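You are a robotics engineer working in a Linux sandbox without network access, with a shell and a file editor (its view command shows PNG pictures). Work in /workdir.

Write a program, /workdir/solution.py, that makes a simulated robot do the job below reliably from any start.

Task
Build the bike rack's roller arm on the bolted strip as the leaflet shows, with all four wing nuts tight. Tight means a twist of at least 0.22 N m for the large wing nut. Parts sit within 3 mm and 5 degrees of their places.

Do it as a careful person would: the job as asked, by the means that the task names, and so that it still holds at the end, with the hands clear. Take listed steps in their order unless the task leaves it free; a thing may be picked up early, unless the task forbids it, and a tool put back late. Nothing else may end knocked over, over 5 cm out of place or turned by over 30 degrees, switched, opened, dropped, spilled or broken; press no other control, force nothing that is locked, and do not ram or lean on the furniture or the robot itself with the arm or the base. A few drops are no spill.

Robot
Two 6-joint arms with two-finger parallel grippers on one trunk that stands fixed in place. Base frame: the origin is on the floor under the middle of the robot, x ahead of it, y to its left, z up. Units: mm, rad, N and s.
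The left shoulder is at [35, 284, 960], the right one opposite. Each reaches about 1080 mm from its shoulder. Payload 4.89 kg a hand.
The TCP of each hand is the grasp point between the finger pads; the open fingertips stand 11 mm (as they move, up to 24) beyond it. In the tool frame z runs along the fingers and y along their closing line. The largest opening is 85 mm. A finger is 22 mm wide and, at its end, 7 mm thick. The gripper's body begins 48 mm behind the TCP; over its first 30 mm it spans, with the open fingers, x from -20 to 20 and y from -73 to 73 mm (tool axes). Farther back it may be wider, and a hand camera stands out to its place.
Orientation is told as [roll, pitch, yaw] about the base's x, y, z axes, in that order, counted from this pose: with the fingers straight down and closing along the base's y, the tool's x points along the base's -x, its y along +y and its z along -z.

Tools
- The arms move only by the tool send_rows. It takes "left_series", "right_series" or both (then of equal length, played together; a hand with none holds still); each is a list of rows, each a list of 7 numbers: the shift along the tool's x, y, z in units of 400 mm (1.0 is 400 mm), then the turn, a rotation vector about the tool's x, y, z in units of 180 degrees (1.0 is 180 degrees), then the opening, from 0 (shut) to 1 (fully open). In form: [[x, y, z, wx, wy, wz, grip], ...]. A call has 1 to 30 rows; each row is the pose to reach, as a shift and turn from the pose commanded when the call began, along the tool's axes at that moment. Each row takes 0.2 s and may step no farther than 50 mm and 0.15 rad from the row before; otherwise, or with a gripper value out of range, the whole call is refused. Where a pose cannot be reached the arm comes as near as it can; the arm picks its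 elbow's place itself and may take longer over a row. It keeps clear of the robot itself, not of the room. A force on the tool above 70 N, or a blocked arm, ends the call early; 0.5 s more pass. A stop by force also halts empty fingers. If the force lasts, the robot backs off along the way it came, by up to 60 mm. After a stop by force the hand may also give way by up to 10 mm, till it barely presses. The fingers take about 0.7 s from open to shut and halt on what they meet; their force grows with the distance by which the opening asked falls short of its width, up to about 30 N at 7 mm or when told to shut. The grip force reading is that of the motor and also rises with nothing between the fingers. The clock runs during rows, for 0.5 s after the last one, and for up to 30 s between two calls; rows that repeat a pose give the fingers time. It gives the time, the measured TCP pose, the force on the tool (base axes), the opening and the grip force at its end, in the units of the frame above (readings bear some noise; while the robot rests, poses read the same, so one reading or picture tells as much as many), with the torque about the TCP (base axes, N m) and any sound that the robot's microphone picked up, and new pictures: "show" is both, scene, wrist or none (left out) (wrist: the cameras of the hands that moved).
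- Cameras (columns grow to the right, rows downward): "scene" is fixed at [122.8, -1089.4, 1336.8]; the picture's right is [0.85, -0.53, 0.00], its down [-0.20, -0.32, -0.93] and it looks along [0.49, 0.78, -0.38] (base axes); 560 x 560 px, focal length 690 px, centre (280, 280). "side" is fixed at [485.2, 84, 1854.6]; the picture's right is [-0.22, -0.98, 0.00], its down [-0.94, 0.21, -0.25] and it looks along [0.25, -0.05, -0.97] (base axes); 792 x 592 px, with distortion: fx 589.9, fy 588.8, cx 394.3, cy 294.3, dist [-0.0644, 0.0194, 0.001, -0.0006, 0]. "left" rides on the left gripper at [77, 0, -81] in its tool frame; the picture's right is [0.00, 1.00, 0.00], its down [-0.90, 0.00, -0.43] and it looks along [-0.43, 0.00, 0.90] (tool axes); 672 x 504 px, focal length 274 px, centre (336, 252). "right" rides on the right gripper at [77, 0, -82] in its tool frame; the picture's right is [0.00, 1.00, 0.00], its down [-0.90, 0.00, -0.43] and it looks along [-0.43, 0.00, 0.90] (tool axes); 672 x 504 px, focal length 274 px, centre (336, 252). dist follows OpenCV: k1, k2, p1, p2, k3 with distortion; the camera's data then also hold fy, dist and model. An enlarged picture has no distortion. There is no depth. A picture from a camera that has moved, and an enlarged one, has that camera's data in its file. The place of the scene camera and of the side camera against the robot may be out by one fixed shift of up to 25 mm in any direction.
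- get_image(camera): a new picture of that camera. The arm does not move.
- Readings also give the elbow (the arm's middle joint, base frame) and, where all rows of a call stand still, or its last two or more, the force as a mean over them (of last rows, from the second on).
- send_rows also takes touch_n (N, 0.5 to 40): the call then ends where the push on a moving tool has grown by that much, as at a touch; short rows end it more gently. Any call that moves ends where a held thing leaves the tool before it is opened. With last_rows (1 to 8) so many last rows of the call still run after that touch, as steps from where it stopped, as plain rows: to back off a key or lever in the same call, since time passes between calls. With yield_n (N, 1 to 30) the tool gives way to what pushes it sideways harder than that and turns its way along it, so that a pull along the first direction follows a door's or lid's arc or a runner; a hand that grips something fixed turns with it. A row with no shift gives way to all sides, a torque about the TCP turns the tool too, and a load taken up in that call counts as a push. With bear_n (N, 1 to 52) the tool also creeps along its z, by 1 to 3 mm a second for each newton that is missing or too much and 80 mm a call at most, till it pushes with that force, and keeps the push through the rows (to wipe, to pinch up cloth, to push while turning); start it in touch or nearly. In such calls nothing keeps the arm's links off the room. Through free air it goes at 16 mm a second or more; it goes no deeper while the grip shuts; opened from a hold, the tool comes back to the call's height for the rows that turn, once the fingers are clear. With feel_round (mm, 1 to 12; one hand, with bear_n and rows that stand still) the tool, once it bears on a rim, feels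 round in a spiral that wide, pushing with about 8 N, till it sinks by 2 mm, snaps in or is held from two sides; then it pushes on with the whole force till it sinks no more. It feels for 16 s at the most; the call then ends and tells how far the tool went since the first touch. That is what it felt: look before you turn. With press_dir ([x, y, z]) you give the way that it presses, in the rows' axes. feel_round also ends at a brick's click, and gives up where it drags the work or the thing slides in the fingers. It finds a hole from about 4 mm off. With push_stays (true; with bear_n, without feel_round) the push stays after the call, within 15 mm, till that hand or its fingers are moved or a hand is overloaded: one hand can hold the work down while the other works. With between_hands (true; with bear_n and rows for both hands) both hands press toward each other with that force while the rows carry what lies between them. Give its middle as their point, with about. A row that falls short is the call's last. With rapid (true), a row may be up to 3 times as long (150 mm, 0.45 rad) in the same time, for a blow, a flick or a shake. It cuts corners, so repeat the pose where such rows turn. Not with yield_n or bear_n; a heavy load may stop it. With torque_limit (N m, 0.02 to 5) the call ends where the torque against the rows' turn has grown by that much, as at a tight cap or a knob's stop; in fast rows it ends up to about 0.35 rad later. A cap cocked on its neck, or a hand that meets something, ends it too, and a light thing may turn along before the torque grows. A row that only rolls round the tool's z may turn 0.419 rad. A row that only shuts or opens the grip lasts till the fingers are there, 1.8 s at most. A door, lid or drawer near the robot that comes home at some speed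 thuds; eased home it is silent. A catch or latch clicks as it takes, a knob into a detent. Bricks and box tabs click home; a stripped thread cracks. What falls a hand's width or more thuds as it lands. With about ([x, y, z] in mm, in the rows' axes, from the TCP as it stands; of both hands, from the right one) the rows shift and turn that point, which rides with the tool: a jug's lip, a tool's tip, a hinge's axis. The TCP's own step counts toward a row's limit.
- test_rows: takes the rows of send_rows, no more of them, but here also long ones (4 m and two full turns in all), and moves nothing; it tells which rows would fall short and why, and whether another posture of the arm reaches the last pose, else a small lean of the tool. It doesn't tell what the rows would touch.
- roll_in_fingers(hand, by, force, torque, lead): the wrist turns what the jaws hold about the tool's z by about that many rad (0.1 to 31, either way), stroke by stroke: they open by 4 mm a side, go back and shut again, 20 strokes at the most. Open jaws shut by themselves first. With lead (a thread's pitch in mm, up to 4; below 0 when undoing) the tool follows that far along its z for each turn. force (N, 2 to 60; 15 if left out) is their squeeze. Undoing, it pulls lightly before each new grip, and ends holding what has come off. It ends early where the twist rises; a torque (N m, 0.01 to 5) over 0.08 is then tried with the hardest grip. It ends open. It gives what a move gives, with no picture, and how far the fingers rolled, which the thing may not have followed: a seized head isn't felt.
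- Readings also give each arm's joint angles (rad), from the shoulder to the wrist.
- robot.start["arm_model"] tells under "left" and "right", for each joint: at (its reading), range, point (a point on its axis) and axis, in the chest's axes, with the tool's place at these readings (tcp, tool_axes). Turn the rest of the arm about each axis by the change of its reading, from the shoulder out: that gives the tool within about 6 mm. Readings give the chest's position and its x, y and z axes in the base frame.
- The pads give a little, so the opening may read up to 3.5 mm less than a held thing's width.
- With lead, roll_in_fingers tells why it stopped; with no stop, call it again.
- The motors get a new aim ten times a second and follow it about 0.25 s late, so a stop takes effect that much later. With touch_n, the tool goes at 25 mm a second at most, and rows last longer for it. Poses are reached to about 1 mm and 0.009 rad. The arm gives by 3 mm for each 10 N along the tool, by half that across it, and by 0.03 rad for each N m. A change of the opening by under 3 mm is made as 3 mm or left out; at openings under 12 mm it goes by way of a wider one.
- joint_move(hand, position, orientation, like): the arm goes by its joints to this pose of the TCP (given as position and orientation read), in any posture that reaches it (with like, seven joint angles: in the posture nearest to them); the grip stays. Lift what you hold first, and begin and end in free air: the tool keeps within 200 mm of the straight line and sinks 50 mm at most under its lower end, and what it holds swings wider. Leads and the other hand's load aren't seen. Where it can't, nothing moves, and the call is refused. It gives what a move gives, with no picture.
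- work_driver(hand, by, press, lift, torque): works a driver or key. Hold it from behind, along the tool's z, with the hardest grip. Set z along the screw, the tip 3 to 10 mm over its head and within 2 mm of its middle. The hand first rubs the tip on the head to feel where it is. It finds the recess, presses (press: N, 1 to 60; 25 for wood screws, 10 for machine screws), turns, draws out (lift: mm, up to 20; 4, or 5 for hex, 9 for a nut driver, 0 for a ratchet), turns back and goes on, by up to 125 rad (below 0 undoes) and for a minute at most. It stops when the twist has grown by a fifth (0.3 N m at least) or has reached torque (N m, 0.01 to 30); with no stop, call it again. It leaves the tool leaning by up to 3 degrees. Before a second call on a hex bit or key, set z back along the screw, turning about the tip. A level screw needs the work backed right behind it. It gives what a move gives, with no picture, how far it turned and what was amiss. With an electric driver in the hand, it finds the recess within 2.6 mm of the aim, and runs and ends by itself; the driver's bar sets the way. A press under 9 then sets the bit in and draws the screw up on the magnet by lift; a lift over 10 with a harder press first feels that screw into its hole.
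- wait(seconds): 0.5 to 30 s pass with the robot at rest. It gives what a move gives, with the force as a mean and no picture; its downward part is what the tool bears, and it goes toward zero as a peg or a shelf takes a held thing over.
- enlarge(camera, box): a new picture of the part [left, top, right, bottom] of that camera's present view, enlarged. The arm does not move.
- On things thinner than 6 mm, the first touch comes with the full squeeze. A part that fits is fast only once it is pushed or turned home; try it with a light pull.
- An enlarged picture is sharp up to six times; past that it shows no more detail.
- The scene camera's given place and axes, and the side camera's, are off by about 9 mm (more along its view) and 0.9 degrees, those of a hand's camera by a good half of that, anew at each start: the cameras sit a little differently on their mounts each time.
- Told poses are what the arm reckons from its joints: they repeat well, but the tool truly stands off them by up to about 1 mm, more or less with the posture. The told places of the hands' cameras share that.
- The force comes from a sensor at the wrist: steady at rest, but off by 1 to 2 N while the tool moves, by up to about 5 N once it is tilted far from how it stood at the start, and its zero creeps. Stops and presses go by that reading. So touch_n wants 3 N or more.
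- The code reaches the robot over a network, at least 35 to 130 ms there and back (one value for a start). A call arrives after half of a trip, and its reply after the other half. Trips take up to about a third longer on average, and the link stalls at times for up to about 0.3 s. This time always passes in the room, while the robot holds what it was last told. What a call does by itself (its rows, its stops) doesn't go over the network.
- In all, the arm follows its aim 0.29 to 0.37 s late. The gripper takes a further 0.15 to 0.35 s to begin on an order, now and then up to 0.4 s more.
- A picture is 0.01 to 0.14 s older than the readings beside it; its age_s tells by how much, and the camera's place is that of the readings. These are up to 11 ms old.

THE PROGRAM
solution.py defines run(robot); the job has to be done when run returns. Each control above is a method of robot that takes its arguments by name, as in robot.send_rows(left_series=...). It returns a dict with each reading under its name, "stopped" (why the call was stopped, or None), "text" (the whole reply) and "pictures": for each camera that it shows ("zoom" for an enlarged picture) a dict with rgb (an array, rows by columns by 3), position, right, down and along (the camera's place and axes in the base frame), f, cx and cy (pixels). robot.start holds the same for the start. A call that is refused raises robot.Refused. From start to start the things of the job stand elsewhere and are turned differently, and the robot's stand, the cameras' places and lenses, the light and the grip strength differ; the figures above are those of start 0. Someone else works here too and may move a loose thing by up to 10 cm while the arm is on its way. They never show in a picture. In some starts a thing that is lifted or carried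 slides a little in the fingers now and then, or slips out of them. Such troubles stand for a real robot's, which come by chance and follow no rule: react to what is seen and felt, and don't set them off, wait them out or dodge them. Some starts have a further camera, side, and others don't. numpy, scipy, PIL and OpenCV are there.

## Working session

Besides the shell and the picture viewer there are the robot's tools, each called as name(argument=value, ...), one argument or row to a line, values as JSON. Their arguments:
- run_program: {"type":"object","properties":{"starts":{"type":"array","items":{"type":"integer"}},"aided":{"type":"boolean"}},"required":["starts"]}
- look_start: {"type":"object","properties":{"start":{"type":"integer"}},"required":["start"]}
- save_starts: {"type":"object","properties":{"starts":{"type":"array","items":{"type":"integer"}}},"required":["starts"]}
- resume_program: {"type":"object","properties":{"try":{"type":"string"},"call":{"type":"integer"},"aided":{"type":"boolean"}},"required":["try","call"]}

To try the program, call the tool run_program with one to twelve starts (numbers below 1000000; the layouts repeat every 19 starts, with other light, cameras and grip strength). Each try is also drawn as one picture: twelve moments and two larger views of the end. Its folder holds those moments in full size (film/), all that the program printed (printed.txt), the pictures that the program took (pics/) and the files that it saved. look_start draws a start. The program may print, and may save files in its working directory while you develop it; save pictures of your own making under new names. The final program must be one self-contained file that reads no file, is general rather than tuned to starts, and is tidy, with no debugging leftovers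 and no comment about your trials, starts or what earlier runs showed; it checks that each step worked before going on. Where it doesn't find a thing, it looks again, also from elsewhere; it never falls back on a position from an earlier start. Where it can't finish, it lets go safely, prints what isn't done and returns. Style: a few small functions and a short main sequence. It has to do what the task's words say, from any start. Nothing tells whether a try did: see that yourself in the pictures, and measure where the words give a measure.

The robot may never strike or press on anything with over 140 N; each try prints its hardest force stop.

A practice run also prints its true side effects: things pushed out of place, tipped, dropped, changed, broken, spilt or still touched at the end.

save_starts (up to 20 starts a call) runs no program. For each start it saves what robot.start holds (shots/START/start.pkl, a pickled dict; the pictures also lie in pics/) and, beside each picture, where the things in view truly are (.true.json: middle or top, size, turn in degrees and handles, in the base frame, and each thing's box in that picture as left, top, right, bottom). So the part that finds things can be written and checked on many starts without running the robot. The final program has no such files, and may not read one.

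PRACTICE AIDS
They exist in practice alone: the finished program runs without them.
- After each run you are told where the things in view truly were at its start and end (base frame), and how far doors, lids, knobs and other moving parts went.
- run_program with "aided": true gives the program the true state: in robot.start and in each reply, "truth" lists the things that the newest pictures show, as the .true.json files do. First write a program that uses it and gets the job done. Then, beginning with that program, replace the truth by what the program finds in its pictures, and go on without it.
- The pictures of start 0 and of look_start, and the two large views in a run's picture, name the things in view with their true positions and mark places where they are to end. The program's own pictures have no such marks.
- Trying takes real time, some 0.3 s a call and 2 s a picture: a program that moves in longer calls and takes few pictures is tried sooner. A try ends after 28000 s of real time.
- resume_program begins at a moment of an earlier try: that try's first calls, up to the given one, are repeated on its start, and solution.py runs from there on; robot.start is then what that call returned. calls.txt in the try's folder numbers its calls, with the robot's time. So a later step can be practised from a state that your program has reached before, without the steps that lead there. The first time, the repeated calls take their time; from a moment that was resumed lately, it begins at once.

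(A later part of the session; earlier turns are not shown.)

```bash
cd /workdir; cat src/6_find.py src/7_plan.py
```

```text
# ---------------------------------------------------------------- finding parts

SEEN, SURE = 0.45, 0.58  # shares of a part's edges that a picture bears out
STEADY, LOOSE = [3, 3, 0.7, 1, 1, 10], [3, 3, 2, 8, 8, 10]  # slack for a part that lies flat, or anyhow
ROLLS = dict(roller=[0], spacer=[0], nut=[0, -18.5, 18.5])  # how a part on its side may be turned about its hole


@lru_cache(None)
def attitudes(kind, anyhow):
    """The ways a kind of part may be turned: as it rests on the flat, or anyhow."""
    step = dict(spacer=11.25, nut=15, fork=4, cover=1.5).get(kind, 360)
    spins = np.arange(0, 360 / SPINS[kind] if step < 360 else 1, step)
    if kind in ("fork", "cover"):
        return [turn(Z, a) for a in spins]
    if anyhow:
        return [turn(Z, a) @ turn(Y, tilt) @ turn(Z, b) for tilt in range(10, 180 if kind == "nut" else 90, 16)
                for a in np.linspace(0, 360, round(22 * np.sin(np.radians(tilt))) + 2)[1:] for b in spins]
    return [turn(Z, a) for a in spins] + [turn(Z, a) @ turn(Y, 90) @ turn(Z, b) for b in ROLLS.get(kind, ())
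                                          for a in range(0, 360 if kind == "nut" else 180, 10)]


def guesses_at(bench, kind, eye, spot, anyhow):
    """Poses in which a part resting on the bench would be seen in front of the spot."""
    shape = SHAPE[kind]
    anchors = [(*hole, BOARD) for hole in dict(fork=HOLES[1:3], cover=HOLES).get(kind, [])] or [shape.centre]
    return [bench.ground.rested(shape, pose(spot - R @ anchor, R), eye)
            for R in attitudes(kind, anyhow) for anchor in anchors]


def rests_near(part):
    """The poses in which the part could rest on the flat with about its present heading, the nearest first."""
    centre, poses = part.shape.centre, []
    for side in [np.eye(4)] + [spin(Z, roll) @ spin(Y, 90) for roll in ROLLS.get(part.kind, ())]:
        flat = levelled(part.T @ side) @ inv(side)
        if flat[2, 2] > -0.9 or part.kind != "nut":
            poses.append(shifted(flat, part.centre - apply(flat, centre)))
    return sorted(poses, key=partial(angle_between, part.T))


def refit(bench, part, view, radius):
    """Fit a loose part anew within radius of where it was; gives the pose and its share."""
    shape, view = part.shape, view.behind(bench.things(part) + bench.bolts())
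    yaws = dict(spacer=(0, -12, 12), nut=(0, -12, 12), fork=(0, -4, 4), cover=(0, -1.5, 1.5)).get(part.kind, (0,))
    starts = [part.T] + [T for T in rests_near(part) if 5 < angle_between(T, part.T) < 42]
    guesses = [pose(part.centre) @ spin(Z, a) @ pose(-part.centre) @ T for a in yaws for T in starts]
    T, share = best_fit(shape, guesses, view, radius, LOOSE, 2 + len(starts), least=0.4)
    flat = rests_near(Part(part.kind, T))[0]
    if angle_between(flat, T) < 14:
        flat, its_share = fit(shape, bench.ground.rested(shape, flat, view.T[:3, 3]), view, STEADY, least=0.4)
        if its_share > 0.75 * share:
            return flat, its_share
    return T, share


def identify(bench, view, spot, kinds, thorough):
    """The part that is seen in front of a spot of the mat's plane, or None."""
    best, most = None, SEEN
    for anyhow in (False, True)[:1 + thorough]:
        for kind in kinds:
            if anyhow and most > SURE and kind != best.kind:
                continue
            guesses = guesses_at(bench, kind, view.T[:3, 3], spot, anyhow)
            radius, slack = dict(flange=28, roller=34, spacer=24, nut=24).get(kind, 14), LOOSE if anyhow else STEADY
            T, share = best_fit(SHAPE[kind], guesses, view, radius, slack, 12 if anyhow else 4, least=0.8)
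            if share - 0.05 * anyhow > most:
                best, most = Part(kind, T, share), share
    return best


class EdgeMap:
    """The edges on the bench that nothing known accounts for, seen from above."""
    XS, YS = np.arange(-235, 270, 1.0), np.arange(-640, 640, 1.0)

    def __init__(self, view, frame):
        self.frame, self.eye = frame, apply(inv(frame), view.T[:3, 3])
        top, seen = view.top_view(np.log(cv2.GaussianBlur(view.light, (0, 0), 1) + 0.004), frame, self.XS, self.YS)
        g = (cv2.Sobel(top, cv2.CV_32F, 1, 0) + 1j * cv2.Sobel(top, cv2.CV_32F, 0, 1)) / 8
        energy = (abs(g) ** 2).mean(2) + 1e-9
        self.direction = (g * g).mean(2) / energy
        self.strength = np.clip((np.sqrt(energy) - 0.1) / 0.15, 0, 1) * seen
        self.strength[(self.XS[:, None] > LEAFLET_FOOT - 3) & (abs(self.YS) < 260)] = 0
        for z in (0, TABLE):
            rim = self.pixels(apply(frame, box(MAT_X, MAT_Y, (z, z)).corners))
            cv2.polylines(self.strength, [rim], True, 0, 5)

    def pixels(self, points):
        rays = apply(inv(self.frame), points) - self.eye
        flat = self.eye + rays * (self.eye[2] / np.maximum(-rays[:, 2:], 20))
        return cv2.convexHull(np.rint(flat[:, 1::-1] - [self.YS[0], self.XS[0]]).astype(np.int32))

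    def erase(self, solids):
        for outline in (self.pixels(solid.corners) for solid in solids):
            cv2.fillConvexPoly(self.strength, outline, 0)
            cv2.polylines(self.strength, [outline], True, 0, 10)

    def busiest(self):
        """The spot with the most edges of all directions around it, and their amount."""
        def near(values):
            return cv2.GaussianBlur(cv2.resize(values, None, fx=1 / 3, fy=1 / 3, interpolation=cv2.INTER_AREA), (0, 0), 3.5)

        aligned = self.strength * self.direction
        amount = near(self.strength) - np.hypot(near(aligned.real.copy()), near(aligned.imag.copy()))
        i, j = np.unravel_index(amount.argmax(), amount.shape)
        return apply(self.frame, [self.XS[3 * i + 1], self.YS[3 * j + 1], 0]), amount[i, j]


def take_stock(bench, view):
    """Bring the list of loose parts, and of other things in the way, up to date with a view."""
    for part in list(bench.loose):
        if view.behind(bench.things(part)).screened(apply(part.T, part.shape.points)).mean() < 0.4:
            found = Part(part.kind, *refit(bench, part, view, 5))
            if found.share < SEEN:
                bench.loose.remove(part)
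            elif found.share > part.share or norm(found.centre - part.centre) > 3:
                part.T, part.share = found.T, found.share
    bench.clutter = [thing for thing in bench.clutter if view.screened(thing.centre[None])[0]]
    edges = EdgeMap(view, bench.frame)
    edges.erase(bench.fixtures() + bench.things() + view.screens)
    for _ in range(30):
        spot, amount = edges.busiest()
        if amount < 0.045:
            break
        kinds = [kind for kind in SHAPE if bench.lacks(kind)]
        uneven = bench.ground.headroom(spot[None], 36) < bench.ground.headroom(spot[None], -36) - 5
        part = identify(bench, view.behind(bench.things()), spot, kinds, uneven)
        unknown = prism(ring(16, 12), 0, 45).at(pose(spot))
        if part:
            part.T, part.share = refit(bench, part, view, 2)
            bench.loose.append(part)
        else:
            bench.clutter.append(unknown)
        edges.erase(part.shape.at(part.T) if part else [unknown])


def rough_bench(view):
    """The bench's frame from the pattern of strip, cleats and cover on the mat, and how well it matches."""
    red = np.log(view.tone[..., 0] ** 2 / view.tone[..., 1])
    x, y = np.meshgrid(np.arange(-60, 119, 3.0), np.arange(-225, 226, 3.0), indexing="ij")
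    pattern = ((abs(abs(x - 50) - 50) < 20) & (abs(y) < 167)) | ((abs(x) < 32) & (abs(abs(y) - 160) < 21))
    xs, ys, matches = np.arange(-360, 420, 3.0), np.arange(-600, 600, 3.0), []
    grain = np.random.default_rng(0).uniform(0, 0.02, (len(xs), len(ys))).astype(np.float32)
    for yaw in np.arange(-24, 25, 1.5):
        frame = pose([750, 0, BENCH_HEIGHT + 20], turn(Z, yaw))
        top, seen = view.top_view(red, frame, xs, ys)
        top = np.where(seen, top, np.median(top[seen])) + grain
        match = cv2.matchTemplate(top, pattern.astype(np.float32), cv2.TM_CCOEFF_NORMED)
        i, j = np.unravel_index(match.argmax(), match.shape)
        matches.append((frame @ pose([xs[i] - x[0, 0], ys[j] - y[0, 0], -20]), match.max()))
    return max(matches, key=lambda entry: entry[1])


def exact_bench(view, rough):
    """The bench's level frame, from the edges of the strip, its bolts and the cover."""
    shape = bolted_strip().add(rectangle(19, 166.5, (100, 0)), 12, 27).drill(4.7, 12, 27, np.add(HOLES, (100, 0)))
    guesses = [rough @ pose(z * Z, turn(Z, a)) for a in (-1.5, 0, 1.5) for z in range(-24, 25, 6)]
    T, share = best_fit(shape, guesses, view, 24, [4, 4, 8, 0.15, 0.15, 1.5], 6)
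    return levelled(T), share


# ---------------------------------------------------------------- choosing grasps

BLOCKED = np.inf
CLEARANCE = 0.5  # of the fingertips over the mat

WING_SPAN, WING_TIPS = 39.8, [[(x, y, z) for x in (-2, 2) for z in (14, 19.5)] for y in (19.7, -19.7)]


@dataclass(eq=False)
class Grasp:
    T: np.ndarray        # the tool's pose in the part's frame
    contact: np.ndarray  # the point between the pads, in the part's frame
    width: float
    cost: float = 0.0
    mounts: bool = True  # whether the part can go onto its bolt in this grasp
    lands: bool = False  # whether a fingertip must touch down to reach the part


@dataclass
class Plan:
    """How an arm takes a part, and whether it goes to its seat or is first set down in one of the goal poses."""
    cost: float = BLOCKED
    part: Part = None
    arm: Arm = None
    grasp: Grasp = None
    tool: np.ndarray = None
    opening: float = FULL_OPENING
    goals: np.ndarray = None


def cheapest(plans):
    return min(plans, key=lambda plan: plan.cost, default=Plan())


def grasp_of(width, contact, depth, lean, azimuth=0, **more):
    """A grasp that leans about its closing line, with the pads' lowest corner depth below the contact."""
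    sin, cos = abs(np.sin(np.radians(lean))), np.cos(np.radians(lean))
    aside = min(abs(lean) / 25, 1) * max(0, 11 - depth)
    on_pad = [-np.sign(lean) * aside, 0, fingertip(width) - (depth - (11 - aside) * sin) / cos]
    R = turn(Z, azimuth) @ turn(Y, lean) @ DOWN
    return Grasp(pose(contact - R @ on_pad, R), np.array(contact, float), width, **more)


@lru_cache(None)
def grasps(kind):
    leans = (0, -15, 15, -30, 30, -45, 45)
    if kind in ("flange", "roller", "spacer"):
        width, height, depth = dict(flange=(50, 5.6, 4), roller=(34.5, 45, 15), spacer=(37, 24, 9))[kind]
        return [grasp_of(width, height * Z, depth, lean) for lean in leans]
    if kind == "washer":
        return ([grasp_of(24, 1.5 * Z, 4.5, lean) for lean in leans[:5]]
                + [grasp_of(24, 2.2 * Z, 1.4, lean, cost=40) for lean in leans[:3]])
    if kind == "nut":
        return [grasp_of(16.5, 8 * Z, 4.5, lean, 90, mounts=not lean) for lean in leans[:5]]
    width, x = dict(fork=(40.3, -1.3), cover=(38, 0))[kind]
    return [grasp_of(width, (x, 0, 7.5), depth, lean, azimuth, cost=cost) for depth, cost in ((12, 0), (6, 30))
            for lean in (0, -8, 8, -16, 16, -24, 24, -32, 32, -42, 42) for azimuth in (90, -90)]


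def by_wings(part, relief, way, lean, aside, lag):
    """A grasp of a nut's wing tips that reaches as low as it can and follows their slope to within lag."""
    (x, y, z), contact = way * part.T[:3, 1], 16.8 * Z
    slope = np.degrees(np.arcsin(np.clip(z, -1, 1)))
    roll = np.clip(slope - np.clip(slope, -lag, lag), -40, 40)
    tool = pose(apply(part.T, contact), turn(Z, np.degrees(np.arctan2(-x, y))) @ turn(X, roll))
    tool = tool @ grasp_of(WING_SPAN, 0 * Z, 10, lean).T @ pose(aside * X)
    lacking = max(0, CLEARANCE - relief.headroom(apply(tool, hand_points(WING_SPAN + 10, WING_SPAN))))
    tool = tool @ pose(lacking / tool[2, 2] * Z)
    on_pads = apply(inv(tool) @ part.T, WING_TIPS)
    overlap = np.minimum(fingertip(WING_SPAN) - on_pads[..., 2], 11 - abs(on_pads[..., 0])).max(1).min()
    shallow = max(0, 4 - overlap)
    cost = 3 * shallow ** 2 + 10 * max(0, abs(slope - roll) - 4) + 0.06 * lean ** 2 + abs(aside)
    holds = overlap > 0 and abs(slope - roll) < 14
    return Grasp(inv(part.T) @ tool, contact, WING_SPAN, cost if holds else BLOCKED, False, lacking * shallow > 0)


def by_ends(side, way, lag):
    """A grasp of the two ends of a nut's boss that stops short of its wings."""
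    contact, tool = np.array([5.8, 0, 5.85]), pose((fingertip(11.7) - 2.5) * X, np.c_[-way * Y, way * Z, -X])
    return Grasp(side @ pose(contact) @ spin(Y, lag) @ tool, apply(side, contact), 11.7, 10 + 1.5 * abs(lag), False)


def pinches(part, relief):
    """Grasps that serve to move a nut however it lies."""
    if part.kind != "nut":
        return []
    tips = [min((by_wings(part, relief, way, lean, aside, lag) for aside in (0, -4, 4, -8, 8) for lag in (4, 8, 13)),
                key=lambda grasp: grasp.cost) for lean in (0, -12, 12, -24, 24) for way in (1, -1)]
    return tips + [by_ends(*choice) for choice in itertools.product(symmetries("nut"), (1, -1), (0, -12, 12))]


def strain(arm, tools, rise, twist=0.0):
    """What speaks against each of the tool's poses, from which it must be able to rise so far."""
    spare = np.minimum(arm.spare_reach(tools), arm.spare_reach(shifted(tools, rise * Z)))
    turned, tilt = arm.twist(tools), np.degrees(np.arccos(np.clip(-tools[:, 2, 2], -1, 1)))
    cost = (0.25 * tilt + 0.008 * tilt ** 2 + 0.05 * abs(turned - twist) + 0.6 * (12 - spare).clip(0)
            + 0.05 * (-100 * tools[:, 2, 0]).clip(0) ** 1.5)  # a low camera sees badly
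    far = tools[:, 1, 3] * np.sign(arm.shoulder[1]) < -330
    return np.where((spare < 0) | (abs(turned) > TWIST_LIMIT - 4) | (tilt > 75) | far, BLOCKED, cost)


def doubts(part, tools):
    """What speaks against each of the tool's poses because one like it has missed the part."""
    return sum(100 * (abs(tools[:, :3, 1] @ T[:3, 1]) > 0.9) * (tools[:, :3, 2] @ T[:3, 2] > 0.85) for T in part.misses)


def best_pose(arm, grasp, tools, costs, relief, short=1.5, per_mm=10.0):
    """The cheapest of the tool's poses with room for the hand, which may stop up to short above the pose."""
    best = Plan()
    for i in np.argsort(costs):
        if costs[i] + grasp.cost >= best.cost:
            break
        for play, margin, extra in ((14, 6, 0), (10, 2, 15), (6, 0, 70)):
            opening = min(grasp.width + play, FULL_OPENING)
            lacking = max(0, CLEARANCE - arm.headroom(relief, tools[i], opening, grasp.width, margin))
            cost = costs[i] + grasp.cost + extra + per_mm * lacking
            if lacking <= short and cost < best.cost:
                best = Plan(cost, None, arm, grasp, shifted(tools[i], lacking * Z), opening)
    return best


def best_pick(arm, grasp, part, relief):
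    """The pads may meet the part a little askew."""
    askew = dict(fork=(0, 3, 6, 10), cover=(0, 3, 6, 10, 14)).get(part.kind, (0, 8) if tilt_of(part.T) > 3 else (0,))
    angles, across, alike = np.unique([askew, np.negative(askew)]), unit(np.cross(grasp.T[:3, 1], Z)), symmetries(part.kind)
    rolled = np.array([pose(grasp.contact) @ spin(across, a) @ pose(-grasp.contact) @ grasp.T for a in angles])
    tools = (part.T @ alike[:, None] @ rolled).reshape(-1, 4, 4)
    costs = strain(arm, tools, 20) + doubts(part, tools) + np.tile(2 * abs(angles), len(alike))
    return best_pose(arm, grasp, tools, costs, relief)


def all_picks(bench, part, relief):
    plans = [best_pick(arm, grasp, part, relief) for arm in bench.arms for grasp in grasps(part.kind)]
    for grasp, arm in itertools.product(pinches(part, relief), bench.arms):
        tools = (part.T @ grasp.T)[None]
        plans.append(best_pose(arm, grasp, tools, strain(arm, tools, 20) + doubts(part, tools), relief, 0.6))
    return sorted((plan for plan in plans if plan.cost < BLOCKED), key=lambda plan: plan.cost)


def best_place(arm, grasp, held, goals, relief, short=7):
    """Where the tool sets a part down in one of the goal poses, or lets it go up to short above."""
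    tools = goals @ inv(held)
    return best_pose(arm, grasp, tools, strain(arm, tools, 15), relief, short, 8)


def best_mount(bench, arm, grasp, held, seat, relief):
    """Where the tool lets go of a part on its bolts."""
    alike = turns(24) if seat.kind == "nut" else symmetries(seat.kind)
    tools, height = bench.strip @ seat.T @ alike @ inv(held), BOLT_TOP - seat.T[2, 3]
    costs = strain(arm, tools, height + 4, 160 if seat.kind == "nut" else 0)
    if seat.kind == "nut":
        costs[arm.twist(tools) < 140] = BLOCKED
    return best_pose(arm, grasp, tools, costs, relief, max(height - 7, 0), 0.4)


@lru_cache(None)
def turns(n):
    return np.array([spin(Z, 360 * k / n) for k in range(n)])


def free_spots(bench, part, near):
    """Places on the mat that will stay free, the roomy ones and those near the given point first."""
    relief = bench.relief(part, finished=True)
    spots = apply(bench.frame, [(x, y, 0) for x in range(MAT_X[0] + 35, MAT_X[1] - 30, 22)
                                for y in range(MAT_Y[0] + 60, MAT_Y[1] - 55, 25)])
    room = sum(relief.headroom(spots[:, None], margin) > -0.5 for margin in (32, 44, 58))
    order, chosen = np.argsort(norm(spots - near, axis=1) - 120 * room), []
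    for spot in spots[order][room[order] > 0]:
        if all(norm(spot - other) > 60 for other in chosen):
            chosen.append(spot)
    return chosen[:8]


def resting_turns(part):
    """Sets of attitudes to set a part down in, the best first.

    A nut may be let go at a slant, from which it rights itself; or else on its side, or about to fall on it."""
    if part.kind != "nut":
        return [turns(24) @ symmetries(part.kind)[0 if part.T[2, 2] > 0 else -1]]
    wings_to_robot = [spin(Z, 180 + a) for a in range(-60, 61, 20)]
    return [[S @ spin(Y, tilt) @ flip for tilt in tilts for S in headings for flip in symmetries("nut")]
            for tilts, headings in (((0, 24), turns(24)), ((90,), wings_to_robot), ((120,), wings_to_robot))]


def resting_at(shape, attitude, spot):
    return shifted(attitude, spot - apply(attitude, shape.centre) * [1, 1, 0] - apply(attitude, shape.points)[:, 2].min() * Z)


def plan_direct(bench, part, seat, relief):
    """The best way to take a part straight to its seat."""
    plans = []
    for arm, grasp in itertools.product(bench.arms, grasps(part.kind)):
        mount = best_mount(bench, arm, grasp, inv(grasp.T), seat, relief) if grasp.mounts else Plan()
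        if mount.cost < cheapest(plans).cost:
            plans.append(best_pick(arm, grasp, part, relief))
            plans[-1].cost, plans[-1].part = plans[-1].cost + mount.cost, part
    return cheapest(plans)


def plan_relay(bench, part, seat, relief):
    """The best way to set a part down elsewhere, so that it gets nearer to going onto its seat."""
    near = (part.centre + 2 * apply(bench.strip, seat.T[:3, 3] if seat else np.zeros(3))) / 3
    spots, picks = free_spots(bench, part, near), all_picks(bench, part, relief)
    best = Plan()
    for (rank, attitudes_there), spot in itertools.product(enumerate(resting_turns(part)), spots):
        goals = np.array([resting_at(part.shape, T, spot) for T in attitudes_there])
        extra = 60 + rank * (170 + 150 * part.moves) + 0.05 * norm(spot - near)
        if seat and rank == 0:
            extra += plan_direct(bench, Part(part.kind, goals[0]), seat, relief).cost
        for pick in itertools.takewhile(lambda pick: pick.cost + extra < best.cost, picks):
            cost = pick.cost + extra + best_place(pick.arm, pick.grasp, inv(pick.grasp.T), goals, relief).cost
            best = cheapest([best, replace(pick, cost=cost, part=part, goals=goals)])
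    return best


def plan_for(bench, seat):
    """The best next move toward filling a seat."""
    parts = [part for part in bench.loose if part.kind == seat.kind]
    best = Plan()
    for planner, good_enough in ((plan_direct, 90), (plan_relay, BLOCKED)):
        for part in parts:
            plan = planner(bench, part, seat, bench.relief(part))
            plan.cost += 20 * len(part.misses) + 20 * part.moves + 600 * max(0, SURE - part.share)
            best = cheapest([best, plan])
        if best.cost < good_enough:
            break
    return best


def plan_clearing(bench):
    """A move for a part that the growing roller arm would shut in; it has no part if there is none."""
    for part in bench.loose:
        x, y, _ = apply(inv(bench.frame), part.centre)
        near = part.kind in ("spacer", "nut") and abs(x + 20) < 110 and abs(y) < 300
        if near and part.share > SURE and len(part.misses) + part.moves < 2:
            now, later = (cheapest(all_picks(bench, part, bench.relief(part, finished))) for finished in (False, True))
            if later.cost > min(now.cost + 25, 100) and (plan := plan_relay(bench, part, None, bench.relief(part))).part:
                return plan
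    return Plan()
```

```bash
cd /workdir; cat src/8_handle.py src/8_nuts.py src/9_main.py
```

```text
# ---------------------------------------------------------------- getting about and looking round

CRUISE, HOVER = 145.0, 68.0  # the least heights of hand and load over the mat: to cross it, to look at a part
VIEWPOINTS = [(-25, 245), (-25, -245), (130, 90), (130, -90), (60, 450), (60, -450), (-170, 150), (-170, -150)]


def lowest(arm, T, opening):
    """The height of the lowest point of hand and load."""
    return apply(T, np.vstack([hand_points(round(opening), round(opening)), arm.carried()]))[:, 2].min()


def raised(arm, T, height, opening):
    return shifted(T, max(0, height - lowest(arm, T, opening)) * Z)


def room_at(arm, relief, T):
    room = arm.headroom(relief, T, FULL_OPENING, arm.width, 8)
    return min(room, relief.headroom(apply(T, arm.carried()), 8)) if arm.load else room


def travel(bench, arm, target, opening=None):
    """Rise, cross over whatever stands in between, and come down at the target."""
    for other in bench.arms:
        if other is not arm and norm((other.T - other.home)[:3, 3]) > 20:
            travel(bench, other, other.home)
    relief = bench.relief()
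    for height in bench.frame[2, 3] + CRUISE + np.arange(0, 200, 25):
        up, over = (arm.drawn_in(raised(arm, T, height, arm.width)) for T in (arm.T, target))
        if min(room_at(arm, relief, T) for T in arm.between(up, over, 42)) > 6:
            break
    if opening is not None:
        arm.move(up)
        arm.asked = opening
    arm.move(up, over, target)


def overlook(bench, arm, spot):
    """A wide view from high over a spot of the mat."""
    travel(bench, arm, arm.drawn_in(pose(spot + 380 * Z, DOWN)))
    return arm.look_wide()


def find_bench(left, right):
    """Find the strip from above, and make the two arms agree on where it is."""
    right.move(right.home)
    for x, y in ((700, 0), (620, 160), (620, -120), (780, 80)):
        left.move(left.drawn_in(pose([x, y, 1110], turn(Y, -8) @ DOWN)))
        rough, match = rough_bench(left.view(left.enlarge((0, 0), left.lens.size)))
        if match < 0.6:
            continue
        views = [overlook(Bench(rough, [left, right]), arm, apply(rough, [*spot, 0]))
                 for arm, spot in zip((left, right), VIEWPOINTS)]
        (frame, share), (other, other_share) = (exact_bench(view, rough) for view in views)
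        if min(share, other_share) > SURE:
            bench, shift = Bench(frame, [left, right]), (frame - other)[:3, 3]
            right.shift, right.T, views[1].T = shift, shifted(right.T, shift), shifted(views[1].T, shift)
            for view in views:
                take_stock(bench, view)
            return bench
    raise Mishap("the bolted strip was not found")


def survey(bench, kind, spots):
    """Look down from over the spots, then from further places for as long as a part of the kind is missing."""
    further = apply(bench.frame, np.c_[VIEWPOINTS, np.zeros(len(VIEWPOINTS))])
    further = sorted(further, key=lambda spot: norm(spot - spots[0])) if spots else further
    for spot in itertools.chain(spots, itertools.takewhile(lambda _: bench.lacks(kind), further)):
        arm = max(bench.arms, key=lambda arm: (spot[1] + 40) * arm.shoulder[1])
        take_stock(bench, overlook(bench, arm, np.r_[spot[:2], bench.frame[2, 3]]))


# ---------------------------------------------------------------- taking and setting down

def nearest_alike(kind, T, to):
    """Of the moves that leave a part looking the same, the one that brings T nearest to a pose."""
    alike = symmetries(kind)
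    return alike[np.einsum("kij,ij->k", (T @ alike)[:, :3, :3], to[:3, :3]).argmax()]


def locate(bench, arm, part, radius, least=SEEN):
    """Look closely at a loose part and bring its pose up to date."""
    view = arm.look(apply(part.T, part.shape.points), radius + 6)
    before, (part.T, part.share) = part.T, refit(bench, part, view, radius)
    if part.share < SURE and radius > 10:
        anyhow = identify(bench, view.behind(bench.things(part)), apply(before, part.shape.centre), [part.kind], True)
        if anyhow and anyhow.share > part.share + 0.08:
            part.T = anyhow.T
            part.T, part.share = refit(bench, part, view, 2)
    part.T = part.T @ nearest_alike(part.kind, part.T, before)
    if part.share < least:
        part.T = before
        raise Mishap(f"the {part.kind} is not where it was")


def reaim(bench, plan, before, within):
    """The tool's pose for a part that was planned at another pose; None if that calls for a new plan."""
    part, was = plan.part, apply(before, plan.part.shape.centre)
    shift, yaw = part.centre - was, rotvec(part.T[:3, :3] @ before[:3, :3].T) * Z
    tool = pose(was + shift * [1, 1, part.kind != "nut"], turn(yaw)) @ pose(-was) @ plan.tool
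    lacking = max(0, CLEARANCE - plan.arm.headroom(bench.relief(part), tool, plan.opening, plan.grasp.width, 0))
    near = norm(shift) < within and norm(yaw) < 0.2 and angle_between(part.T, before) < (12 if within > 4 else 25)
    return shifted(tool, lacking * Z) if near and lacking < 2 and plan.arm.spare_reach(tool) > -3 else None


def squeezed(part, held, grasp):
    """A part's pose in the tool's frame once the pads have squared and centred it."""
    alike = nearest_alike(part.kind, held, inv(grasp.T))
    contact, line = apply(held @ alike, grasp.contact), (held @ alike @ grasp.T)[:3, 1]
    return pose(contact * [1, 0, 1], swing(line, Y)) @ pose(-contact) @ held


def pick(bench, plan):
    """Take a part as planned. Gives False, with the hand empty, if a closer look calls for a new plan."""
    arm, part, planned = plan.arm, plan.part, plan.part.T
    height = max(bench.frame[2, 3] + HOVER, apply(part.T, part.shape.points)[:, 2].max() + 15)
    travel(bench, arm, arm.drawn_in(raised(arm, plan.tool, height, plan.opening)), plan.opening)
    locate(bench, arm, part, 26)
    tool = reaim(bench, plan, planned, 6)
    if tool is None:
        return False
    back = unit(Z - tool[2, 1] * tool[:3, 1])  # along the pads' faces
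    above = arm.drawn_in(raised(arm, shifted(tool, 20 * back), height - 6, plan.opening))
    touched = arm.feel((above, 5), (shifted(tool, 20 * back), 5), (shifted(tool, 4 * back), 5), (tool, 1.5))
    if touched and (arm.T - tool)[2, 3] > 3.5:
        arm.move(shifted(arm.T, 10 * back))
        raise Mishap(f"something is in the way of the {part.kind}")
    floor, planned, plan.tool = arm.T[2, 3] + 1 if touched else -np.inf, part.T, tool
    locate(bench, arm, part, 7, 0.7 * SEEN)
    tool = reaim(bench, plan, planned, 4)
    if tool is None:
        return False
    arm.settle(shifted(tool, max(0, floor - tool[2, 3]) * Z), 0.6 if part.kind == "nut" else 1.2)
    if plan.grasp.lands and not arm.feel((shifted(tool, -4 * Z), 0.7), touch=4) and (tool - arm.T)[2, 3] > 3.3:
        arm.move(tool)
    arm.grasp = plan.grasp
    arm.take(part)
    arm.held = squeezed(part, inv(arm.T) @ part.T, plan.grasp)
    bench.loose.remove(part)
    return True


def check_hold(bench, arm, view):
    """Fit the held part's pose in the hand anew; gives whether it has stayed about as it was."""
    shape, before, axes = arm.load.shape, arm.T @ arm.held, arm.T[:3, :3]
    T, share = fit(shape, before, view, [1.5, 0.4, 0.5, 0.7, 2, 0.7], axes, 0.3)
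    contact = pose(apply(arm.T, [0, 0, fingertip(arm.width) - 6]))
    slid = [shifted(contact @ spin(axes[:, 1], a) @ inv(contact) @ before, -drop * Z)
            for a in range(-24, 25, 8) for drop in (0, 3, 6, 10)]
    other, its_share = best_fit(shape, slid, view, 6, [3, 0.5, 2, 1.5, 8, 2], 4, axes=axes, least=0.3)
    if its_share > max(1.15 * share, SEEN):
        T, share = other, its_share
    if share > 0.7 * SEEN:
        arm.held = inv(arm.T) @ T
    return norm(apply(arm.T @ arm.held, shape.points) - apply(before, shape.points), axis=1).max() < 4


def set_down(bench, arm, goals, short=7):
    """Set the held part down on the mat in one of the goal poses, and see how it lies."""
    part, relief = arm.load, bench.relief()
    for _ in range(2):
        place = best_place(arm, arm.grasp, arm.held, goals, relief, short)
        if place.tool is None:
            raise Mishap(f"there is no room for the {part.kind}")
        travel(bench, arm, arm.drawn_in(raised(arm, place.tool, bench.frame[2, 3] + HOVER, arm.width)))
        if check_hold(bench, arm, arm.look(apply(arm.T, arm.carried()), 12)):
            break
    hover, goal = arm.T, goals[np.argmin([angle_between(T, place.tool @ arm.held) for T in goals])]
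    tool = best_place(arm, arm.grasp, arm.held, goal[None], relief, short).tool
    tool = place.tool if tool is None else tool
    above = arm.drawn_in(raised(arm, tool, bench.frame[2, 3] + HOVER - 6, arm.width))
    arm.feel((above, 5), (shifted(tool, 4 * Z), 5), (shifted(tool, -4 * Z), 1.2), touch=5)
    if (arm.T - tool)[2, 3] > 8:
        bench.clutter.append(prism(ring(25, 12), 0, 60).at(pose(goal[:3, 3])))
        raise Mishap(f"something is in the way of the {part.kind}")
    resting = rests_near(Part(part.kind, arm.T @ arm.held))[0]
    part.T, part.moves = bench.ground.rested(part.shape, resting, resting[:3, 3] + 1e4 * Z), part.moves + 1
    bench.loose.append(part)
    arm.let_go(place.opening)
    arm.move(arm.drawn_in(shifted(arm.T, (hover - arm.T)[2, 3] * Z)))
    locate(bench, arm, part, 20)


def put_aside(bench, arm):
    """Set the held part down where it lay at first, or else at any free place."""
    part, relief = Part(arm.load.kind, arm.T @ arm.held), bench.relief()
    rests = [bench.frame @ pose(p) for kind, p in RESTS if kind == part.kind and kind != "washer"]
    choices = [np.array([T, T @ spin(Z, 180)][:SPINS[part.kind]]) for T in rests] or [
        np.array([resting_at(part.shape, T, spot) for T in attitudes_there])
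        for attitudes_there in resting_turns(part) + [turns(24) @ pose(R=part.T[:3, :3])]
        for spot in free_spots(bench, part, part.centre)]
    for short, goals in itertools.product((7, 25), choices):
        if best_place(arm, arm.grasp, arm.held, goals, relief, short).tool is not None:
            return set_down(bench, arm, goals, short)
    raise Mishap(f"there is no room for the {part.kind}")


# ---------------------------------------------------------------- putting parts on the bolts

NUDGES = [(0, 0)] + [r * np.array(d) for r in (0.9, 1.8) for d in ((1, 0), (-1, 0), (0, 1), (0, -1))] + [(0, 0)]


def bolts_of(seat):
    return dict(fork=INNER, cover=BOLT_Y).get(seat.kind, (seat.T[1, 3],))


def standoff(bench, arm, seat, entry, relief, rank):
    """A pose near the entry from which the camera sees both the held part and the tips of its bolts."""
    tips = apply(bench.strip, [(*p, z) for y in bolts_of(seat) for p in ring(5.5, 8, (0, y)) for z in (BOLT_TOP, BOLT_TOP - 9)])

    def cost(T):
        hidden = arm.sight(T).behind(arm.load.shape.at(T @ arm.held)).screened(tips).mean()
        unfit = arm.spare_reach(T) < 0 or room_at(arm, relief, T) < 2
        return norm((T - entry)[:2, 3]) + 200 * hidden + 300 * unfit

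    shifts = [np.zeros(2)] + [p for radius in (10, 20, 30, 42, 56) for p in ring(radius, 12)]
    return arm.drawn_in(sorted((shifted(entry, [*p, 18]) for p in shifts), key=cost)[2 * rank])


def find_bolts(bench, arm, seat, view):
    """Fit the strip, which is loose in its cleats, to the tips of the seat's bolts."""
    ys, T, slack = bolts_of(seat), bench.strip, 3.0
    view = view.behind(arm.load.shape.at(arm.T @ arm.held))
    if seat.kind in ("washer", "nut"):  # the bare bolt mirrors the cover, so that its edges are faint
        T, slack = best_fit(bolt_in_cover(ys[0], seat.kind == "nut"), [T], view, 7, [3, 3, 0.3, 0, 0, 0.5], least=0.3)[0], 0.5
    T, share = best_fit(bolt_tips(ys), [T], view.behind(bench.things()), 2.4 * slack,
                        [slack, slack, 0.3, 0, 0, 1.5 * (len(ys) > 1)], least=0.3)
    if share > SEEN:
        bench.strip = T
    return share > SEEN


def align(bench, arm, seat):
    """Bring the held part just over its bolts. Gives the plan to mount it, and the tool's pose as it enters."""
    for attempt in range(4):
        relief = bench.relief()
        plan = best_mount(bench, arm, arm.grasp, arm.held, seat, relief)
        if plan.tool is None:
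            break
        goal, middle = inv(bench.strip) @ plan.tool @ arm.held, arm.load.shape.centre
        depth = BOLT_TOP + middle[2] - apply(goal, middle)[2]
        outlook = standoff(bench, arm, seat, shifted(plan.tool, depth * Z), relief, attempt)
        if min(room_at(arm, relief, T) for T in arm.between(arm.T, outlook, 10)) > 2 and angle_between(arm.T, outlook) < 10:
            arm.move(outlook)
        else:
            travel(bench, arm, outlook)
        tips = apply(bench.strip, [(0, y, z) for y in bolts_of(seat) for z in (BOLT_TOP, BOLT_TOP - 20)])
        view = arm.look(np.vstack([apply(arm.T, arm.carried()), tips]), 12)
        if check_hold(bench, arm, view) & find_bolts(bench, arm, seat, view):
            plan.tool = bench.strip @ goal @ inv(arm.held)
            entry = shifted(plan.tool, depth * Z)
            arm.move(shifted(entry, 10 * Z), shifted(entry, 3 * Z))
            arm.settle(shifted(entry, 3 * Z), 0.4)
            return plan, entry
    raise Mishap(f"the {seat.kind} could not be lined up with its bolt")


def lower(arm, target):
    """Lower the held part to the target, nudging it sideways wherever it catches. Gives whether it got there."""
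    for nudge in NUDGES:
        height = (arm.T - target)[2, 3]
        legs = ((height + 1, 2), (max(height - 7, 2), 1.5), (2, 3.5), (-1, 1.5))
        arm.feel(*((shifted(target, [*nudge, z]), step) for z, step in legs))
        if (arm.T - target)[2, 3] < 3:
            return True
    return False


def seen_on_bolt(bench, arm, seat, gaps):
    """Which of these heights over its seat the camera sees a part at, or None."""
    poses = [shifted(bench.strip @ seat.T, gap * Z) for gap in gaps]
    view = arm.look(np.vstack(apply(np.array(poses), seat.shape.points)), 10).behind(bench.things() + bench.bolts())
    yaws = dict(spacer=(0, 15, 30)).get(seat.kind, (0,))
    slack = [1, 1, 0.7, 0.5, 0.5, 8 if len(yaws) > 1 else 0.5]
    shares = [best_fit(seat.shape, [T @ spin(Z, a) for a in yaws], view, 3, slack, least=0.25)[1] for T in poses]
    return gaps[np.argmax(shares)] if max(shares) > 0.8 * SEEN else None


def gap_to_seat(bench, arm, seat):
    """How far over its seat the part that was let go has come to rest."""
    for rise in (0, 25, 25):
        if rise:
            arm.feel((arm.drawn_in(shifted(arm.T, rise * Z)), 5), touch=15)
        for gaps in ([0], np.arange(4, BOLT_TOP - seat.T[2, 3], 2)):
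            if (gap := seen_on_bolt(bench, arm, seat, gaps)) is not None:
                return gap
    raise Mishap(f"the {seat.kind} is not on its bolt")


def mount(bench, arm, seat):
    """Thread the held part on its bolts, lower it as far as the hand can go, and let it sink to its seat."""
    part, (plan, entry) = arm.load, align(bench, arm, seat)
    for _ in range(4):
        with suppress(Slip):
            if not lower(arm, plan.tool) and (entry - arm.T)[2, 3] < 7:
                arm.feel((shifted(entry, 15 * Z), 4), touch=15)
                plan, entry = align(bench, arm, seat)
                continue
        arm.let_go(plan.opening)
        gap = gap_to_seat(bench, arm, seat)
        if not gap:
            return
        arm.feel((shifted(entry, (seat.T[2, 3] + gap - BOLT_TOP) * Z), 3))
        arm.take(part)
    raise Mishap(f"the {seat.kind} does not go down its bolt")


# ---------------------------------------------------------------- the wing nuts

TIGHT = 0.35            # N m at the wrist, which includes the thread's friction
TURNING_OPENING = 48.0  # lets the wings pass
FREE_RUN = 1500.0       # degrees that a started nut surely turns before it meets its washer


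def roll(arm, degrees, step, **options):
    """Turn about the tool's axis, or about the held nut's, and follow the thread."""
    angles = np.linspace(0, degrees, int(np.ceil(abs(degrees) / step)) + 1)[1:]
    centre = arm.held[:3, 3] if arm.load else np.zeros(3)
    return arm.send([[*(centre - turn(Z, a) @ centre + PITCH * a / 360 * Z), 0, 0, np.radians(a), arm.asked]
                     for a in angles], **options)


def stroke_left(arm):
    return arm.twist(arm.T) + TWIST_LIMIT - 10


def start_thread(bench, arm, seat):
    """Set the held nut on its bolt and turn it till the thread draws it down."""
    for _ in range(3):
        entry = align(bench, arm, seat)[1]
        if tilt_of(arm.held) > 3.5:
            raise Mishap("the nut sits askew in the fingers")
        arm.feel((shifted(entry, -5 * Z), 1.2), touch=5)
        top, stroke = arm.T[2, 3], stroke_left(arm)
        if entry[2, 3] - top > 0.8:
            roll(arm, stroke, 21, bear_n=5)
            if top - arm.T[2, 3] > 0.5:
                return
            roll(arm, -stroke, 21, bear_n=2)
        arm.feel((shifted(arm.T, 15 * Z), 3), touch=15)
    raise Mishap("the nut does not take the thread")


def regrip(arm):
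    """Take the nut on the bolt, first going back by half a turn if the wrist is at its end."""
    back = [[0, 0, 0, 0, 0, -k * np.pi / 8, TURNING_OPENING] for k in range(9)] * int(stroke_left(arm) < 10)
    if back or arm.asked:
        arm.send(back + [(back[-1][:6] if back else [0] * 6) + [0]])
        arm.asked = 0.0
    if not 13.5 < arm.width < 19.5:
        arm.grip(TURNING_OPENING)
        raise Mishap("the nut is not on its bolt")


def tighten(arm, zero):
    """Turn the nut by small steps. Gives whether it got tight."""
    for _ in range(50):
        regrip(arm)
        roll(arm, np.clip(10 * (TIGHT - arm.moment[2] + zero), 1, 3), 3)
        if arm.moment[2] - zero > TIGHT:
            return True
    return False


def run_down(arm):
    """Turn a started nut stroke by stroke, slowly once it nears its washer, till it is tight."""
    zero, turned = arm.moment[2], 0.0
    while turned < 2.2 * FREE_RUN:
        regrip(arm)
        step, before = 22.5 if turned < FREE_RUN else 3.0, arm.twist(arm.T)
        stopped = roll(arm, min(stroke_left(arm), 30 * step), step, torque_limit=0.1)
        turned += max(before - arm.twist(arm.T), 30)
        if stopped and tighten(arm, zero):
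            break
    arm.grip(TURNING_OPENING)


def screw_on(bench, arm, seat):
    start_thread(bench, arm, seat)
    nut, tip = arm.T @ arm.held, apply(bench.strip, [0, seat.T[1, 3], BOLT_TOP])
    upright = shifted(levelled(nut), (tip - nut[:3, 3]) * [1, 1, 0]) @ nearest_alike("nut", arm.held, inv(arm.grasp.T))
    arm.let_go(TURNING_OPENING)
    arm.settle(upright @ arm.grasp.T, 0.5)
    run_down(arm)
    bench.screwed.append((arm, arm.T))


def try_nut(bench, arm, tool):
    """Go back to a nut that was screwed on and take up any slack. Gives whether it is tight."""
    travel(bench, arm, shifted(tool, 30 * Z), TURNING_OPENING)
    arm.feel((tool, 4))
    tight = tighten(arm, arm.moment[2])
    arm.grip(TURNING_OPENING)
    return tight


# ---------------------------------------------------------------- the job

def empty_hands(bench):
    for arm, _ in itertools.product(bench.arms, range(3)):
        with suppress(Mishap):
            if arm.load:
                put_aside(bench, arm)


def carry_out(bench, plan, seat):
    """Make one planned move. Gives whether it filled the seat."""
    if not pick(bench, plan):
        return False
    if plan.goals is not None:
        set_down(bench, plan.arm, plan.goals)
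        return False
    (screw_on if seat.kind == "nut" else mount)(bench, plan.arm, seat)
    bench.mounted.append(seat)
    return True


def fill(bench, seat):
    """Put a part on a seat, first clearing away what it would shut in. After a mishap, look round and go on."""
    troubles = 0
    for _ in range(30):
        plan = plan_clearing(bench)
        plan = plan if plan.part else plan_for(bench, seat)
        try:
            if not plan.part:
                raise Mishap(f"no {seat.kind} can be taken")
            if carry_out(bench, plan, seat):
                return
        except Mishap as trouble:
            print(f"Trying again: {trouble}.")
            troubles += 1 if plan.part else 3
            if plan.part:
                plan.part.misses.append(plan.tool)
            empty_hands(bench)
            if troubles > 9 or any(arm.load for arm in bench.arms):
                break
            with suppress(Mishap):
                survey(bench, (plan.part or seat).kind, [plan.part.centre] if plan.part else [])
    raise Mishap(f"no {seat.kind} could be put on")


def clear_hands(bench):
    empty_hands(bench)
    for arm in sorted(bench.arms, key=lambda arm: -norm((arm.T - arm.home)[:3, 3])):
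        with suppress(Mishap):
            travel(bench, arm, arm.home)


def run(robot):
    try:
        bench = find_bench(Arm(robot, "left"), Arm(robot, "right"))
    except Mishap as trouble:
        print(f"Nothing is built: {trouble}.")
        return
    try:
        for seat in SEATS:
            fill(bench, seat)
        slack = sum(not try_nut(bench, arm, tool) for arm, tool in bench.screwed)
        print(f"Not done: {slack} wing nuts are not tight." if slack else "The roller arm is built and its wing nuts are tight.")
    except Mishap as trouble:
        missing = ", ".join(seat.kind for seat in SEATS[len(bench.mounted):])
        print(f"Not done: {trouble}. Still to do: {missing or 'checking the wing nuts'}.")
    clear_hands(bench)
```

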